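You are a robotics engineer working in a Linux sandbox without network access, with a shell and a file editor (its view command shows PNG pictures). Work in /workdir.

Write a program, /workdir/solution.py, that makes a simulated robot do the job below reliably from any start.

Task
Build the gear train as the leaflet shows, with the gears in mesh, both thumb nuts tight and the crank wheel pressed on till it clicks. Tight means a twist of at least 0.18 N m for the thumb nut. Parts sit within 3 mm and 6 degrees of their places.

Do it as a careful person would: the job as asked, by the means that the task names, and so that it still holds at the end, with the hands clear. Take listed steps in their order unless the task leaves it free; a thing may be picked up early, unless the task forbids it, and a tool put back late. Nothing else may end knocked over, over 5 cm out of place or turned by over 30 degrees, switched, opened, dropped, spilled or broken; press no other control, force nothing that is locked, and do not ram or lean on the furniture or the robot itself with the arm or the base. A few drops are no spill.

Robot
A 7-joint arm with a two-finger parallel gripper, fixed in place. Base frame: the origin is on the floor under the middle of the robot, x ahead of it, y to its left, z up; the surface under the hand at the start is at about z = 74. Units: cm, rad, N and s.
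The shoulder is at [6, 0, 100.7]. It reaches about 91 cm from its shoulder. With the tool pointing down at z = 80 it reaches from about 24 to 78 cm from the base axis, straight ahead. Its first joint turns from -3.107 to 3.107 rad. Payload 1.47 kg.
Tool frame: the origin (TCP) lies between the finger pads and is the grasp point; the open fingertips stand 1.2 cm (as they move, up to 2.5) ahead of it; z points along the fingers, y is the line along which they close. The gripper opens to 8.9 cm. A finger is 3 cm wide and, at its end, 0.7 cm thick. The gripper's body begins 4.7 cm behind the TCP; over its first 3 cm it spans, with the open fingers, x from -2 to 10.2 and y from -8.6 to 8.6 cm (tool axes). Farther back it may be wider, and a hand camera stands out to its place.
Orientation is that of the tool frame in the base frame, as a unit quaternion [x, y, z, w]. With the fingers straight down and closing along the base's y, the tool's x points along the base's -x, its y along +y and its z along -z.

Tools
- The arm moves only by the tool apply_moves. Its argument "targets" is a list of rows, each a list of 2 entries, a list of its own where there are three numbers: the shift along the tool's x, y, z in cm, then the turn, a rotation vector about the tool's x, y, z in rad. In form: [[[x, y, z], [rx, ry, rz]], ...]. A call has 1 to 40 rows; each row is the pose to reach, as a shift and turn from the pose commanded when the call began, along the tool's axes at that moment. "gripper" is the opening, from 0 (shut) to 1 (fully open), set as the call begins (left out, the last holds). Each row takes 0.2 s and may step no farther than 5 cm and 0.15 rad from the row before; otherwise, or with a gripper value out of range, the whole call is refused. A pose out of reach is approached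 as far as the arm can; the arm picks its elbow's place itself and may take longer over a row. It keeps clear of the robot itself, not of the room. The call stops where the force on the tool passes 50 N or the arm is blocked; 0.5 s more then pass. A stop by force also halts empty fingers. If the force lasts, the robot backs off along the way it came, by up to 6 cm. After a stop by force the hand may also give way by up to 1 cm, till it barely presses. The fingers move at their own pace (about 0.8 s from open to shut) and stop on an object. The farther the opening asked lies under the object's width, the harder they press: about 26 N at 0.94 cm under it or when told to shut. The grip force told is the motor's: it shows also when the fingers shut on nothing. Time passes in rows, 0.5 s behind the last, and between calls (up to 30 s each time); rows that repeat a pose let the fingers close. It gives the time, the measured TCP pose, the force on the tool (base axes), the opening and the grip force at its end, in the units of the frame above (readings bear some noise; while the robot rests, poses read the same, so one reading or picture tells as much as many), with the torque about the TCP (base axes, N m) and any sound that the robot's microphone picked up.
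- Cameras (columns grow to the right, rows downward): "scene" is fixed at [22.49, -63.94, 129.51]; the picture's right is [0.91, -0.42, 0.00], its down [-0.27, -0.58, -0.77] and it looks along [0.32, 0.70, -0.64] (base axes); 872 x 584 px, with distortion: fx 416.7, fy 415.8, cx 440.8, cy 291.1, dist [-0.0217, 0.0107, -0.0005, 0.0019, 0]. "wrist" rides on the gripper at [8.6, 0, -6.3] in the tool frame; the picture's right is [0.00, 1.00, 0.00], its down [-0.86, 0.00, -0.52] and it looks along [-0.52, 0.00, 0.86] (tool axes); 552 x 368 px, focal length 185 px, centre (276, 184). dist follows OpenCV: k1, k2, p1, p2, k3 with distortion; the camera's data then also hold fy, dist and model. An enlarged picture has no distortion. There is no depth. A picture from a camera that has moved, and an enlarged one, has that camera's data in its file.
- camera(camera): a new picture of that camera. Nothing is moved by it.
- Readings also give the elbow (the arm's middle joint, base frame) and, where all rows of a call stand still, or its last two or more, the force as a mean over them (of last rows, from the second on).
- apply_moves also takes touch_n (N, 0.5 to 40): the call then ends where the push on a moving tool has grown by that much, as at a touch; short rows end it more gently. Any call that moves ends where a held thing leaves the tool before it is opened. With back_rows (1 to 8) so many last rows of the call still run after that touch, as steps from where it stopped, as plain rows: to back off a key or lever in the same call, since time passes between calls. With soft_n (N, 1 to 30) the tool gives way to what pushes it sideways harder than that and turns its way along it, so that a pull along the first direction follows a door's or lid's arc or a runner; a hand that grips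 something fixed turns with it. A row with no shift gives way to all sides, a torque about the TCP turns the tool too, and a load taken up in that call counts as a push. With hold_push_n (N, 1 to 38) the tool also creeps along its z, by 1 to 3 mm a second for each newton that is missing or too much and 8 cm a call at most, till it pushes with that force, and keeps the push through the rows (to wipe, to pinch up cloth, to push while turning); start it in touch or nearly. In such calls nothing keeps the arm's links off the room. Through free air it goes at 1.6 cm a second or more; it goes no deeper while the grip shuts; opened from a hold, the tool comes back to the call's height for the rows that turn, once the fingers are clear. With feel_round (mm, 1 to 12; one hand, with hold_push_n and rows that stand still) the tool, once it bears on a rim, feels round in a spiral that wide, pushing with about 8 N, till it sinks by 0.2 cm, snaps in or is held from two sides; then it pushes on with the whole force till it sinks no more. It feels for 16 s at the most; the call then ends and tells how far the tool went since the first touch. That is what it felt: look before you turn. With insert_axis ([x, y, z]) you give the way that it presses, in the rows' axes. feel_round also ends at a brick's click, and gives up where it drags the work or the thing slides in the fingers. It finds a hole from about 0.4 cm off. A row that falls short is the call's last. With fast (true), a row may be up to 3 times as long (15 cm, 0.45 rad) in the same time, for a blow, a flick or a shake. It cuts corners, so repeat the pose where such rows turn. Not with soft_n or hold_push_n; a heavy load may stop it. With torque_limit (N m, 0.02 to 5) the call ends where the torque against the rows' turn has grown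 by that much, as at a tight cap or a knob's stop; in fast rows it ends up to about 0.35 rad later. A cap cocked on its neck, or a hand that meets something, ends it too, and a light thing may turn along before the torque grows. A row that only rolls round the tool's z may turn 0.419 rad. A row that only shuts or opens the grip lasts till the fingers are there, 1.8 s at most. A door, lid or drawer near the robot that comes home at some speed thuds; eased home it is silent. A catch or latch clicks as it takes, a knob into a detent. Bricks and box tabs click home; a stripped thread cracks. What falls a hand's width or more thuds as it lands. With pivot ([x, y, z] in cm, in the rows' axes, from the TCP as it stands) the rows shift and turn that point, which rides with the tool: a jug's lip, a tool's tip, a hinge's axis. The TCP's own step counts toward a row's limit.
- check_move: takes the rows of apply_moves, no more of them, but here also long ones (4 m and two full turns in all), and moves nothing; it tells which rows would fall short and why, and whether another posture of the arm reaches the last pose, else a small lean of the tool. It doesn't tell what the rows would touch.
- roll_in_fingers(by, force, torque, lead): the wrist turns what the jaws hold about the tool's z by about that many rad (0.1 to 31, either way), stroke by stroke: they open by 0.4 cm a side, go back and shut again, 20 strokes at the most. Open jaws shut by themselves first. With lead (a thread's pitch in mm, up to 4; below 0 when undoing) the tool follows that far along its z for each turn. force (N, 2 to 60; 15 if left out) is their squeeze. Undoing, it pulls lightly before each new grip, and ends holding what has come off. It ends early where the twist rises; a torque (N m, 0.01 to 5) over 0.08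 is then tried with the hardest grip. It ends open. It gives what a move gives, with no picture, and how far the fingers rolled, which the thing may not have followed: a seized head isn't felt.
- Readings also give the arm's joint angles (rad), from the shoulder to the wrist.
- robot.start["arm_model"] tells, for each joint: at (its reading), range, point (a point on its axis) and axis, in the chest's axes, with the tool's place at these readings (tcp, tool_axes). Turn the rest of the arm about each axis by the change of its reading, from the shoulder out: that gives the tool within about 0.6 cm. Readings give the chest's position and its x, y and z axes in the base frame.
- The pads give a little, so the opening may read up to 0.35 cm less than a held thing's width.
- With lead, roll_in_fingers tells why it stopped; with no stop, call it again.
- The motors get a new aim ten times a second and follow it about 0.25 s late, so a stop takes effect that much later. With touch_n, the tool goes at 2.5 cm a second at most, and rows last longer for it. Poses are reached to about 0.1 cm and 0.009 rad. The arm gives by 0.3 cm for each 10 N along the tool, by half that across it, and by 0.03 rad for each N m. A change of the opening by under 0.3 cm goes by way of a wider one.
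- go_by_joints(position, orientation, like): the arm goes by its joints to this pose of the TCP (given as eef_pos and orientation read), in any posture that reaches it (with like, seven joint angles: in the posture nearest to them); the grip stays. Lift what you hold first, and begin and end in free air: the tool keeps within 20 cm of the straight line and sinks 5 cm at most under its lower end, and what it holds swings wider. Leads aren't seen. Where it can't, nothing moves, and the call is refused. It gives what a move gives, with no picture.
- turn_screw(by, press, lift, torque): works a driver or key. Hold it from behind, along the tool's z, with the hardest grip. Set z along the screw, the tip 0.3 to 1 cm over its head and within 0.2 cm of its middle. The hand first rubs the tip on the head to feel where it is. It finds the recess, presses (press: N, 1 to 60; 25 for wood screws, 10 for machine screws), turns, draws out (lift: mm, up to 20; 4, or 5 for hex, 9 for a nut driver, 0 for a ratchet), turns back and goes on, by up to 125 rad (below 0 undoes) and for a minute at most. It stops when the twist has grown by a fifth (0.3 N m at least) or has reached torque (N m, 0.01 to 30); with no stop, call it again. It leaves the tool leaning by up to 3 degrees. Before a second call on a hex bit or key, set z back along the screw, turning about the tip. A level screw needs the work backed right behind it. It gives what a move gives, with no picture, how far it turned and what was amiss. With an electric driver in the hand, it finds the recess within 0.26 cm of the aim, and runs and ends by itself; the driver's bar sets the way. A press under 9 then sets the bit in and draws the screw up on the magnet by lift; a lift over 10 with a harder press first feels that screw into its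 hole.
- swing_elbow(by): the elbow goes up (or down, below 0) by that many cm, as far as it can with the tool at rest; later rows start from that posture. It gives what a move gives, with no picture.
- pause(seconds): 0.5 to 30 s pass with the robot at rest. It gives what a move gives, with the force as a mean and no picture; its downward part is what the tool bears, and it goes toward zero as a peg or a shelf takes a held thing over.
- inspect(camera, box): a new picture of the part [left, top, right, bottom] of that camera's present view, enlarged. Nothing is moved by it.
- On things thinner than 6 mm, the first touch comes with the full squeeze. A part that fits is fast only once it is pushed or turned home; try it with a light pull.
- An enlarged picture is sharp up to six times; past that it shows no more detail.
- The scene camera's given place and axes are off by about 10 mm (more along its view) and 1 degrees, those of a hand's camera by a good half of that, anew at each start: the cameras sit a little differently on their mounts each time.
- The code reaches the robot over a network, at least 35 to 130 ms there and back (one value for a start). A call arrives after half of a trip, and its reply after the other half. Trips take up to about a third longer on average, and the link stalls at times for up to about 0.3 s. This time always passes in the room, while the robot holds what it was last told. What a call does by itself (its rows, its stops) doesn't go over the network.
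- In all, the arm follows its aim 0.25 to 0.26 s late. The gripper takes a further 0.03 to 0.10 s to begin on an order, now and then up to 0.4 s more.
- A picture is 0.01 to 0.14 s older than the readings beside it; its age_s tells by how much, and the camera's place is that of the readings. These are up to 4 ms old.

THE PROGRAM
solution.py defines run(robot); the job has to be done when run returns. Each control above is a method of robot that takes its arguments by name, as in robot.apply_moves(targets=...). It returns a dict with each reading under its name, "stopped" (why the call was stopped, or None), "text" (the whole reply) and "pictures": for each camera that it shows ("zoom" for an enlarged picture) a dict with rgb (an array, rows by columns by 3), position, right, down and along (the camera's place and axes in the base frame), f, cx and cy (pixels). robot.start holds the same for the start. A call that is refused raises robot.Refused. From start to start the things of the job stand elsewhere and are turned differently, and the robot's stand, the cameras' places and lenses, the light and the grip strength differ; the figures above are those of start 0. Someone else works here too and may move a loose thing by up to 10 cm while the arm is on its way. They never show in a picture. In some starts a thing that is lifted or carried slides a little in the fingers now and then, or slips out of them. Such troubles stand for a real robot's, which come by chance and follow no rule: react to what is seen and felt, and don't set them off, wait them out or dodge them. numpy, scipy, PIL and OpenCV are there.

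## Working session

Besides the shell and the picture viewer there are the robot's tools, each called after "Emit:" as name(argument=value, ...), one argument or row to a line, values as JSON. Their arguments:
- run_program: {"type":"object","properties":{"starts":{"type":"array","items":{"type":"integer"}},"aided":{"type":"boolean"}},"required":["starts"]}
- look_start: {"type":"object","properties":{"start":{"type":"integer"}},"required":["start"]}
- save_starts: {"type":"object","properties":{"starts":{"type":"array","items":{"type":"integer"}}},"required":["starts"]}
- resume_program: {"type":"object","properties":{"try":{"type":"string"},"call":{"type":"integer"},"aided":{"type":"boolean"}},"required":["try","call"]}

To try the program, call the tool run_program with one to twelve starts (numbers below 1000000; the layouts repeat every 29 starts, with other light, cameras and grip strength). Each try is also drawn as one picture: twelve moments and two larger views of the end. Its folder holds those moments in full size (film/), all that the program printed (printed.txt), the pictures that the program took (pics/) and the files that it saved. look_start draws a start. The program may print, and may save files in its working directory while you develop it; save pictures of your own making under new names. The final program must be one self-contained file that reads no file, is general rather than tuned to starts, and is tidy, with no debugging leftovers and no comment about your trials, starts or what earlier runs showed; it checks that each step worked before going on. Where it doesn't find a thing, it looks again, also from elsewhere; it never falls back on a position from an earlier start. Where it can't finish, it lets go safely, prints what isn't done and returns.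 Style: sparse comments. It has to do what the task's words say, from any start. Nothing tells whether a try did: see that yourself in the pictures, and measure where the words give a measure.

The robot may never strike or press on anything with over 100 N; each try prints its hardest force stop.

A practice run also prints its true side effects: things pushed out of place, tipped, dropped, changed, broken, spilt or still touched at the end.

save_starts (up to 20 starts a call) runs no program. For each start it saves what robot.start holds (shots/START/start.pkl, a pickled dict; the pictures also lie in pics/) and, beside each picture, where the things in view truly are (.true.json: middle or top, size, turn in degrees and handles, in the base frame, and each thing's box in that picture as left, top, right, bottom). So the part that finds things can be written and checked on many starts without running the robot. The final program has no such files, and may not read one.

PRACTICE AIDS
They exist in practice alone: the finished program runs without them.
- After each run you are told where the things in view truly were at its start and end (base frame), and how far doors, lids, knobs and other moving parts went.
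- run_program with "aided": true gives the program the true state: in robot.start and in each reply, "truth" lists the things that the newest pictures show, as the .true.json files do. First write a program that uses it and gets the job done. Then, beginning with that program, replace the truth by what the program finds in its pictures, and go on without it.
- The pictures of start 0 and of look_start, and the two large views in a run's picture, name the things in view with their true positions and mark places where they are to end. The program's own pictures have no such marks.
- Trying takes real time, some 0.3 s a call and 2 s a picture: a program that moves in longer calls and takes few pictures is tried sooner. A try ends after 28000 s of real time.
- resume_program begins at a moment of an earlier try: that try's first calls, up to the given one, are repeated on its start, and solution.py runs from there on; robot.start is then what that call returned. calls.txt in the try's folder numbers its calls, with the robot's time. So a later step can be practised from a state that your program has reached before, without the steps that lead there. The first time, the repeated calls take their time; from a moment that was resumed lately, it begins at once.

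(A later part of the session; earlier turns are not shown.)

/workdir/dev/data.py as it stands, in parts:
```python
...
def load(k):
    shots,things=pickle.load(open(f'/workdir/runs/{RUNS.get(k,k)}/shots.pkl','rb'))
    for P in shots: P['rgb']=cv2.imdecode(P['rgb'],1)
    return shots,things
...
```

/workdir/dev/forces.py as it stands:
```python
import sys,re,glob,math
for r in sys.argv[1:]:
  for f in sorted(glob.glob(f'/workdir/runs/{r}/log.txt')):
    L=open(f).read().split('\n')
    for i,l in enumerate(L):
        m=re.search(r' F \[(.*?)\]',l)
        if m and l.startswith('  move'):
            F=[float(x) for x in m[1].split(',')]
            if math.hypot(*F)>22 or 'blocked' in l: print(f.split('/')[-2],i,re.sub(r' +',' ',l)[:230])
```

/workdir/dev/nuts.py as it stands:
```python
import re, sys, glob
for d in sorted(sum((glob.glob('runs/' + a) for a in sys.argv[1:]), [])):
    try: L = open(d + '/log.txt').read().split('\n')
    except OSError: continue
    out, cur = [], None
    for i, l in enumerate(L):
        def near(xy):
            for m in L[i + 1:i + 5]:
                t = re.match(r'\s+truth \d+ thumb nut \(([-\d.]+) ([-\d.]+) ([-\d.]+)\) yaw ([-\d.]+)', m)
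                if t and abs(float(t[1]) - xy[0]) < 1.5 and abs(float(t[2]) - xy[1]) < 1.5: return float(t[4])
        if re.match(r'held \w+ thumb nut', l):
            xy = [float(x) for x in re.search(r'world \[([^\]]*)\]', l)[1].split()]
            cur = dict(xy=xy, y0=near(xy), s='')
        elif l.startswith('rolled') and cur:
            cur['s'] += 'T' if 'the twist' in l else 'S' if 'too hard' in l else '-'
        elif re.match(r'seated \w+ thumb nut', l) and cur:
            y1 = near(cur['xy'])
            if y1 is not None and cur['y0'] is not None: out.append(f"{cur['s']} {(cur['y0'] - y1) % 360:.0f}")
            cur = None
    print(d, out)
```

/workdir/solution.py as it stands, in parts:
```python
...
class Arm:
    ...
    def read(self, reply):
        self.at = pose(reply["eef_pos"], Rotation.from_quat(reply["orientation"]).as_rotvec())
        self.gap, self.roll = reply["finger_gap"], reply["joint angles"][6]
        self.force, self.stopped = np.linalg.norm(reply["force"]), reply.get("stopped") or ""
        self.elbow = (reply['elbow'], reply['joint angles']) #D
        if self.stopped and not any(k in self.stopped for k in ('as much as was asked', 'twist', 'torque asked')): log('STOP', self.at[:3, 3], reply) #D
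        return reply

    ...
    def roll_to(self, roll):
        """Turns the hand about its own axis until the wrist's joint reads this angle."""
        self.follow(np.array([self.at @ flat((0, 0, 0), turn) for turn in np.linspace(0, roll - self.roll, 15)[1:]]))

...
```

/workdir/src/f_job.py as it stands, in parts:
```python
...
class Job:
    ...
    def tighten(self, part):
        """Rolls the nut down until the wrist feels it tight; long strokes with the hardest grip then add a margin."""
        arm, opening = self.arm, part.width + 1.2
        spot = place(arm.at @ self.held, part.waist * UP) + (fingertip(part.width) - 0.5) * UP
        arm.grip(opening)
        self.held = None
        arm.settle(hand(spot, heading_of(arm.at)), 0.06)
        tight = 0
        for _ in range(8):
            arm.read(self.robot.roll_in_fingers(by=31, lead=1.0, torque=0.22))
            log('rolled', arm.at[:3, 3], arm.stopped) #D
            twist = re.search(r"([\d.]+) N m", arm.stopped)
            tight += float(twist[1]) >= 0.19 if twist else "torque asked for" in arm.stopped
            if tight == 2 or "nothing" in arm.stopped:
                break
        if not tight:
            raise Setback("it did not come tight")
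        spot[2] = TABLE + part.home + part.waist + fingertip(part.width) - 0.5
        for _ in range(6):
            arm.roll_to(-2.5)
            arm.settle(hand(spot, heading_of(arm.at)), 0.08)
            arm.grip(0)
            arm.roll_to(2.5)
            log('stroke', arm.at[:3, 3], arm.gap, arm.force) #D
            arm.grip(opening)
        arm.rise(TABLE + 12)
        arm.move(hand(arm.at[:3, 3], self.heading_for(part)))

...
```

```bash
cd /workdir && python dev/nuts.py '031*' && for s in 4 6 9 11 13 14; do echo "== $s"; grep "^stroke\|^SETBACK\|^SEAT\|^BAD" runs/031_start$s/log.txt | awk '/^stroke/{printf "%s/%s ", $(NF-1), $NF; next} {print ""; print}' | cut -c1-220; echo; done; python dev/forces.py '031*' | tail -20
```

```text
runs/031_start11 ['--TT 28', '--TT 28']
runs/031_start13 ['--TT 24', '--TT 23']
runs/031_start14 ['--T-T 24', '---TT 24']
runs/031_start4 ['--TT 28', '--TT 27']
runs/031_start6 ['--TT 29', '--TT 28']
runs/031_start9 ['--TT 30', '--TT 31']
== 4

SETBACK red double gear it slipped from the fingers
2.580/2.360 2.560/1.072 2.570/1.095 2.570/1.552 2.540/0.600 2.580/1.044 
SETBACK second thumb nut it was not where it had been seen
2.580/1.965 2.610/0.949 2.610/0.500 2.570/0.592 2.610/2.843 2.630/1.897 

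== 6
2.620/2.249 2.600/1.245 2.620/3.696 2.620/4.683 2.600/2.922 2.600/2.343 2.620/1.640 2.570/1.049 2.570/3.259 2.560/2.478 2.560/2.002 2.590/2.534 

== 9

SETBACK red double gear it was not where it had been seen
2.570/1.838 2.570/2.510 2.570/1.063 2.550/3.604 2.540/0.970 2.540/0.510 2.580/3.247 2.620/1.375 2.570/1.889 2.590/3.407 2.590/5.763 2.610/1.849 

== 11
2.570/0.781 2.560/0.990 2.540/0.854 2.560/1.082 2.540/0.510 2.570/0.714 2.540/0.883 2.530/1.118 2.540/1.792 2.550/1.849 2.580/2.335 2.640/3.415 

== 13

SETBACK first thumb nut it slipped from the fingers
2.610/0.600 2.610/2.354 2.590/3.028 2.600/2.655 2.600/2.843 2.620/2.360 2.560/1.136 2.550/1.897 2.560/1.868 2.540/1.849 2.570/2.311 2.560/3.015 

== 14
2.600/2.121 2.600/2.396 2.600/1.237 2.610/1.517 2.560/1.136 2.560/2.520 2.560/2.258 2.560/2.625 2.530/2.773 2.530/1.921 2.570/3.082 2.540/3.164 
```

View /workdir/runs/031_start9/film.png

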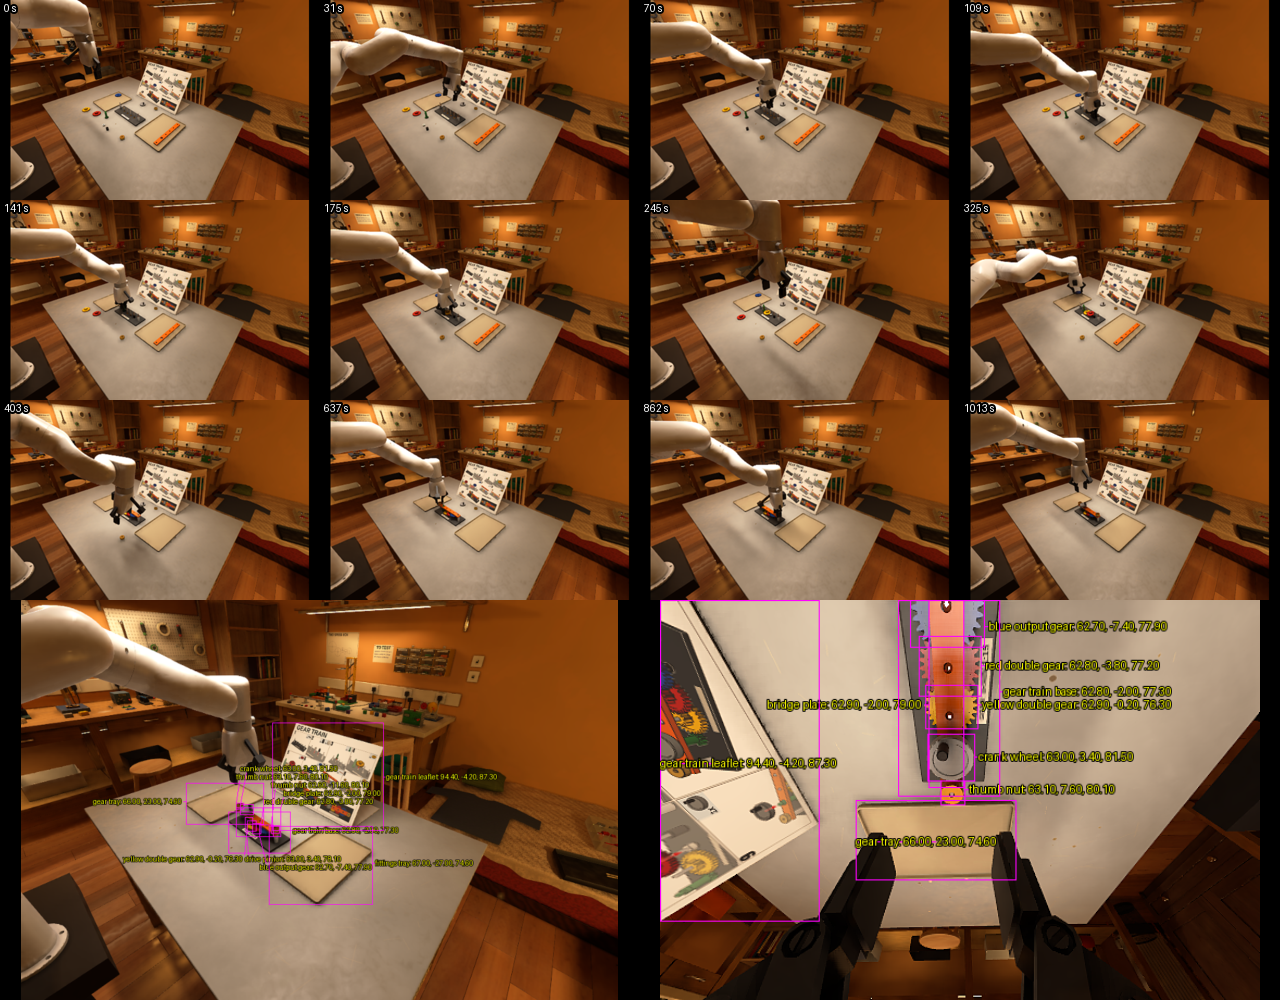

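```bash
cd /workdir && python - <<'EOF'
p='src/f_job.py'; s=open(p).read()
old="""        for _ in range(6):
            arm.roll_to(-2.5)"""
assert s.count(old)==1
open(p,'w').write(s.replace(old, old.replace("range(6)","range(8)")))
EOF
./build.sh final && cp solution.py dev/final_032.py && awk 'length>120' solution.py | wc -l; grep -n "log(\|note(\|keep(\|open(\|pickle\|truth" solution.py; grep -n "#" solution.py | cut -c1-140; python -m pyflakes solution.py 2>&1 | head; cat src/e_bench.py | grep -v '#D$' | sed -n 1,240p
```

```text
 1484  8966 71338 solution.py
0
307:        light = cv2.GaussianBlur(np.log(self.rgb.astype(np.float32) + 25), (0, 0), 1.0)
359:        sigma = 1.4 ** round(np.log(max(sigma, 1.0)) / np.log(1.4))
757:    tones = [np.log(view.colour(own) / view.colour(around)).mean() for view in views if view.sees(own).all()]
776:        chroma = np.log((cv2.blur(view.rgb, (3, 3))[rows, cols] + 10.0) / white) @ TINT
898:        tone = np.log((view.colour(body[seen]) + 5) / self.white)
80:# Shapes. An edge is a short segment, given as its middle and its direction times its length.
238:    width: float        # between the fingers
240:    waist: float        # height of what the pads hold, over its foot
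241:    topple: float       # the lean from which it still falls back upright
242:    along: float        # its place on the base's row of pins
243:    entry: float        # height of its foot over the table as it meets the pin
244:    seat: float         # and when it has come to rest there
245:    hue: float = None   # degrees, for the coloured parts
246:    dark: bool = None   # for the spacers
272:# Pictures and the fitting of shapes to them.
583:# The arm.
716:# What is known of the things on the table.
817:        self.trays = {}     # tray: its pose
818:        self.loose = {}     # part: its pose
819:        self.built = {}     # part: its pose on the base
820:        self.lain = []      # places where things have been seen to lie
821:        self.missed = []    # poses of the hand at which a grip has failed
822:        self.drawn = []     # places from which a part has been dragged, and which way
1036:# The job.
1046:        self.held = None        # pose of the part in the tool's frame
1047:        self.last = None        # where the part was last known to be
1048:        self.doubtful = []      # places already tried on a poor likeness
1049:        self.examined = False   # whether the part's pose comes from close looks
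1050:        self.searched = False   # whether any part has had to be searched for
1053:    # Looking.
1223:    # Handling.
1341:    # Assembling.
python3.13: No module named pyflakes


# What is known of the things on the table.

def outside(points, T, half, rounding=0.0):
    """Level distance to a rounded oblong; below zero within it."""
    out = np.abs(place(inv(T), points)[..., :2]) - half
    return np.linalg.norm(out.clip(0), axis=-1) + out.max(-1).clip(max=0) - rounding


def apart(side, over):
    return np.where((side > 0) & (over > 0), np.hypot(side, over), np.maximum(side, over))


def footprint(part):
    return ((10.6, 1.2), 0.0) if part.shape is BRIDGE else ((0, 0), part.shape.radius)


def drums(part, T):
    """Upright drums that stand in for the part, as far as it hides other things."""
    z = T[2, 3]
    if part.shape is BRIDGE:
        return [(*place(T, (x, 0, 0))[:2], 1.5, z, z + 0.9) for x in span(9.6, 1.6)]
    return [(*place(T, (x, y, 0))[:2], 1.1 * radius + 0.2, z + low, z + high + 0.1)
            for x, y, radius, low, high in part.shape.solids]


def hand_points(opening, closed):
    """The fingers before and after they close, the underside of the gripper's body, and the wrist."""
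    points = [grid(np.linspace(-2, 10.2, 9), span(8.6, 1.72), [-4.7]), ring(5.4, -7.7)[::6, 0]]
    points += [ring(5.1, -z)[i % 7::7, 0] for i, z in enumerate(np.arange(8.5, 33, 0.75))]
    for gap in (opening, closed):
        for above, thick in ((0, 0.75), (0.5, 1.0), (1, 1.4), (2, 1.9), (3.2, 2.5), (4.5, 3.5)):
            sides = gap / 2 + np.array([0, 0.5, 1]) * thick
            points.append(grid(span(1.5, 0.5), np.r_[sides, -sides], [fingertip(gap) - above]))
    return np.concatenate(points)


def has_tone(views, part, T):
    """Whether a spacer at this pose is as dark or as light as it should be."""
    if part.dark is None:
        return True
    own, around = place(T, ring(0.5, part.height)[:, 0]), place(T, ring(2.3, 0)[:, 0])
    tones = [np.log(view.colour(own) / view.colour(around)).mean() for view in views if view.sees(own).all()]
    return not tones or (np.median(tones) < -0.08) == part.dark


def white_of(views):
    return np.median(np.concatenate([view.rgb[::8, ::8].reshape(-1, 3) for view in views]), 0) + 10


def blobs(views, part, cell=0.2):
    """Scored places where the pictures show a patch of the part's colour and size."""
    white = white_of(views)
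    low = np.array(AREA[0], float)
    size = ((AREA[1] - low) / cell).astype(int)
    middle, radius = (2.0, 1.2) if part.shape is PINION else (0.9, 2.5)
    points = np.r_[low, TABLE + middle] + cell * grid(range(size[0]), range(size[1]), [0])
    votes, watchers = np.zeros(len(points)), np.zeros(len(points))
    for view in views:
        seen = view.sees(points)
        cols, rows = np.rint(view.pixel(points[seen])).astype(int).T
        chroma = np.log((cv2.blur(view.rgb, (3, 3))[rows, cols] + 10.0) / white) @ TINT
        miss = wrap(np.angle(chroma) - np.radians(part.hue)) / np.radians(25)
        votes[seen] += np.exp(-miss ** 4) * np.clip((np.abs(chroma) - 0.2) / 0.3, 0, 1)
        watchers[seen] += 1
    votes = (votes / np.maximum(watchers, 1)).reshape(size)
    distance = np.hypot(*np.meshgrid(*[span(radius + 1.6, cell)] * 2))
    disc, around = distance < radius, (distance > radius + 0.6) & (distance < radius + 1.6)
    merit = cv2.filter2D(votes, -1, disc / disc.sum() - around / around.sum())
    return [(merit[tuple(p)], low + cell * p) for p in peaks(merit, 2 / cell, 0.12, 5)]


def base_candidates(views):
    """Likely poses of the base; each picture is matched by itself, as the camera's mount may be off."""
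    found = []
    for T in sweep(views, BASE, TABLE, AREA, 0.4, 5, np.arange(0, 2 * np.pi, 0.06)):
        near = sorted(views, key=lambda view: -view.edges(BASE, T)[1])[:3]
        matches = [search([view], BASE, T, 1.2, 0.15, span(0.04, 0.02)) for view in near]
        found.append((np.mean([score for score, _ in matches]), matches[0][1]))
    return [T for score, T in ranked(found) if score > 0.2]


def as_gripped(part, held):
    """The part's pose in the hand once the closing fingers have centred it and set it square."""
    waist, axis = place(held, part.waist * UP), held[:3, 2]
    return pose(waist * (1, 0, 1), np.cross(axis, unit(axis * (1, 0, 1)))) @ pose(-waist) @ held


def plan_release(part, held, points):
    """The tilt of the hand at which the part, let go on the table, best comes to stand; and its cost."""
    tilts = np.arange(-0.6, 1.41, 0.05)
    ups = np.array([np.sin(tilts), 0 * tilts, -np.cos(tilts)])
    rising = held[:3, 2] @ ups
    lean = np.arccos(np.clip(np.abs(rising) if part.reversible else rising, -1, 1))
    drop = ((place(held, part.shape.hull) @ ups).min(0) - (points @ ups).min(0) + 0.1).clip(0)
    costs = 8 * (lean - 0.3 * part.topple).clip(0) + 4 * (lean > 0.85 * part.topple) + lean + 6 * drop
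    return costs.min(), tilts[costs.argmin()]


class Bench:
    def __init__(self):
        self.base = self.leaflet = self.white = None
        self.trays = {}     # tray: its pose
        self.loose = {}     # part: its pose
        self.built = {}     # part: its pose on the base
        self.lain = []      # places where things have been seen to lie
        self.missed = []    # poses of the hand at which a grip has failed
        self.drawn = []     # places from which a part has been dragged, and which way

    def floor(self, at):
        point = np.r_[at[:2], 0]
        if outside(point, self.base, BASE_HALF) < 0:
            return TABLE + BASE_TOP
        return TABLE + TRAY_FLOOR * any(outside(point, T, tray.half) < 0 for tray, T in self.trays.items())

    def from_pins(self, points):
        return outside(points, self.base, (STUDS[0], 0))

    def parts(self, but=None):
        """The parts that stand about or are built in, with their poses."""
        known = {**self.loose, **{part: self.base @ T for part, T in self.built.items()}}
        return [(part, T) for part, T in known.items() if part is not but]

    def cover(self, but=None):
        return [drum for part, T in self.parts(but) for drum in drums(part, T)]

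    def clearance(self, points, but=None):
        """How far the points are from everything but the floor and one part."""
        z = points[:, 2] - TABLE
        gaps = [apart(outside(points, self.base, BASE_HALF), z - BASE_TOP),
                apart(self.from_pins(points) - 0.3, z - 6.4)]
        gaps += [apart(outside(points, self.base @ pose((u, 0, 0)), (0, 0), 0.9), z - 4.6) for u in STUDS]
        for tray, T in self.trays.items():
            gaps.append(apart(np.abs(outside(points, T, tray.half - 0.8, 0.8) + 0.15) - 0.15, z - TRAY_RIM))
        for part, T in self.parts(but):
            gaps.append(apart(outside(points, T, *footprint(part)), points[:, 2] - T[2, 3] - part.height))
        if self.leaflet is not None:
            along, before, _ = place(inv(self.leaflet), points).T
            gaps.append(apart(np.abs(along) - 21, 0.8 * (before + 0.73 * z) - 0.3))
        return np.min(gaps)

    def sunk(self, points):
        """How deep the points lie within the table, a tray's floor, the base or what is built on it."""
        z = points[:, 2] - TABLE
        gaps = [z, apart(outside(points, self.base, BASE_HALF), z - BASE_TOP)]
        gaps += [apart(outside(points, T, tray.half), z - TRAY_FLOOR) for tray, T in self.trays.items()]
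        for part, T in self.built.items():
            local = place(inv(self.base @ T), points)
            gaps += [apart(np.linalg.norm(local[:, :2] - (x, y), axis=1) - radius,
                           np.maximum(low - local[:, 2], local[:, 2] - high))
                     for x, y, radius, low, high in part.shape.solids]
        return -np.min(gaps)

    def find_furniture(self, views):
        for tray in TRAYS:
            starts = [search(views, tray, T, 0.6, 0.1, span(0.02, 0.01))[1]
                      for T in sweep(views, tray.outline, TABLE, AREA, 0.4, 3, np.arange(0, np.pi, 0.05))]
            score, T = best(fit(views, tray, T, (1, 1, 0, 0, 0, 0.1), 0.2) for T in starts)
            if score > 0.25:
                self.trays[tray] = T
        behind_base = self.base[:2, 3] + np.array([(12, -40), (34, 40)])
        edges = [fit(views, LEAFLET, T, (1, 0, 0, 0, 0, 0.1), 0.4)
                 for T in sweep(views, LEAFLET, TABLE, behind_base, 0.3, 4, np.pi / 2 + span(0.4, 0.02))]
        edges = [T for score, T in edges if score > 0.8 * max(0.5, best(edges)[0])]
        self.leaflet = min(edges, key=lambda T: T[0, 3], default=self.leaflet)

    def is_free(self, at):
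        """Whether a part that isn't yet accounted for could lie here."""
        point = np.r_[at[:2], TABLE]
        if abs(place(inv(self.base), point)[0]) > 53:
            return False
        if self.leaflet is not None:
            along, before, _ = place(inv(self.leaflet), point)
            if abs(along) < 24 and before < 0.3:
                return False
        return all(outside(point, T, *footprint(other)) > 0.4 for other, T in self.loose.items())

    def has_colour(self, view, part, T):
        """Whether the picture shows the part's colour at this pose."""
        body = place(T, part.body)
        seen = view.sees(body)
        if seen.mean() < 0.3:
            return False
        tone = np.log((view.colour(body[seen]) + 5) / self.white)
        tint = tone @ TINT
        if part.hue is None:
            return abs(tint) < 0.4 and part.dark in (None, tone.mean() < -0.7)
        miss = abs(wrap(np.angle(tint, deg=True) - part.hue, 360))
        return abs(tint) > 0.3 and miss < (40 if part.shape is PINION else 20)

    def identify(self, views, part, at, rise):
        """How well close pictures show the part near this place, and its pose there."""
        def possible(T, shape=part.shape):
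            return (shape.bottom(T) > TABLE - 0.4 and self.is_free(place(T, part.middle))
                    and sum(view.edges(shape, T)[1] for view in views) > 0.9
                    and any(self.has_colour(view, part, T) for view in views))

        reach = max(2.5, part.size / 2)
        floors = {self.floor(at + off) for off in grid(span(reach, reach), span(reach, reach))}
        seats = {TABLE + part.home, TABLE + part.seat} if rise == PIN_TOPS else set()
        found = []
        for score, T in (stand(views, part.shape, flat((*at, z)), reach) for z in floors | seats):
            if possible(T):
                rests = min(abs(T[2, 3] - z) for z in (self.floor(T[:3, 3]), *seats)) < 0.17
                found.append((score + 0.06 * rests, T))
        if best(found)[0] < 0.75 or part.shape is NUT:
            found += [(score, T) for score, T in hunt(views, part, at, reach, rise, possible) if possible(T)]
        return best((score - 0.6 * max(0, self.sunk(place(T, part.shape.hull)) - 0.15), T) for score, T in found)

    def candidates(self, views, part):
        """Poses at which the pictures may show the part standing upright, the likeliest first."""
        shape, found = part.shape, []
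        if shape in (PINION, DOUBLE, SINGLE):
            for score, at in blobs(views, part):
                T = flat((*at, self.floor(at)))
                if shape is PINION:
                    _, T = search(views, shape, T, 1.8, 0.15, shape.spins)
                found.append((score + 0.3, T))
        else:
            cell, turns = (0.4, np.arange(0, np.pi, 0.06)) if shape is BRIDGE else (0.1, [0])
            for T in sweep(views, shape, TABLE + TRAY_FLOOR / 2, AREA, cell, 12, turns):
                T[2, 3] = self.floor(T[:3, 3])
                near = [view for view in views if view.edges(shape, T)[1] > 0.2]
                if near and self.is_free(T[:3, 3]):
                    _, T = search(near, shape, T, 0.4, 0.1, shape.spins[::2 if shape is CRANK else 1])
                    score, T = fit(near, shape, T, (0.3, 0.3, 0, 0, 0, 0.1 if shape.period else 0), 0.2)
                    found.append((score - 0.2 * (not has_tone(near, part, T)), T))
        found = [(score, T) for score, T in ranked(found) if score > 0.3]
        return [T for _, T in found if self.is_free(T[:3, 3]) and self.from_pins(T[:3, 3]) > 1.2]

    def find_parts(self, views, parts):
        """Notes where the parts stand, the easily told ones first."""
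        self.loose.clear()
        for part in sorted(parts, key=lambda part: -part.size):
            for T in self.candidates(views, part)[:1]:
                self.loose[part] = T

    def plan_grip(self, part, spot, heading):
        """The hand's pose and opening that best take the part to stand it upright, and the room they have."""
```

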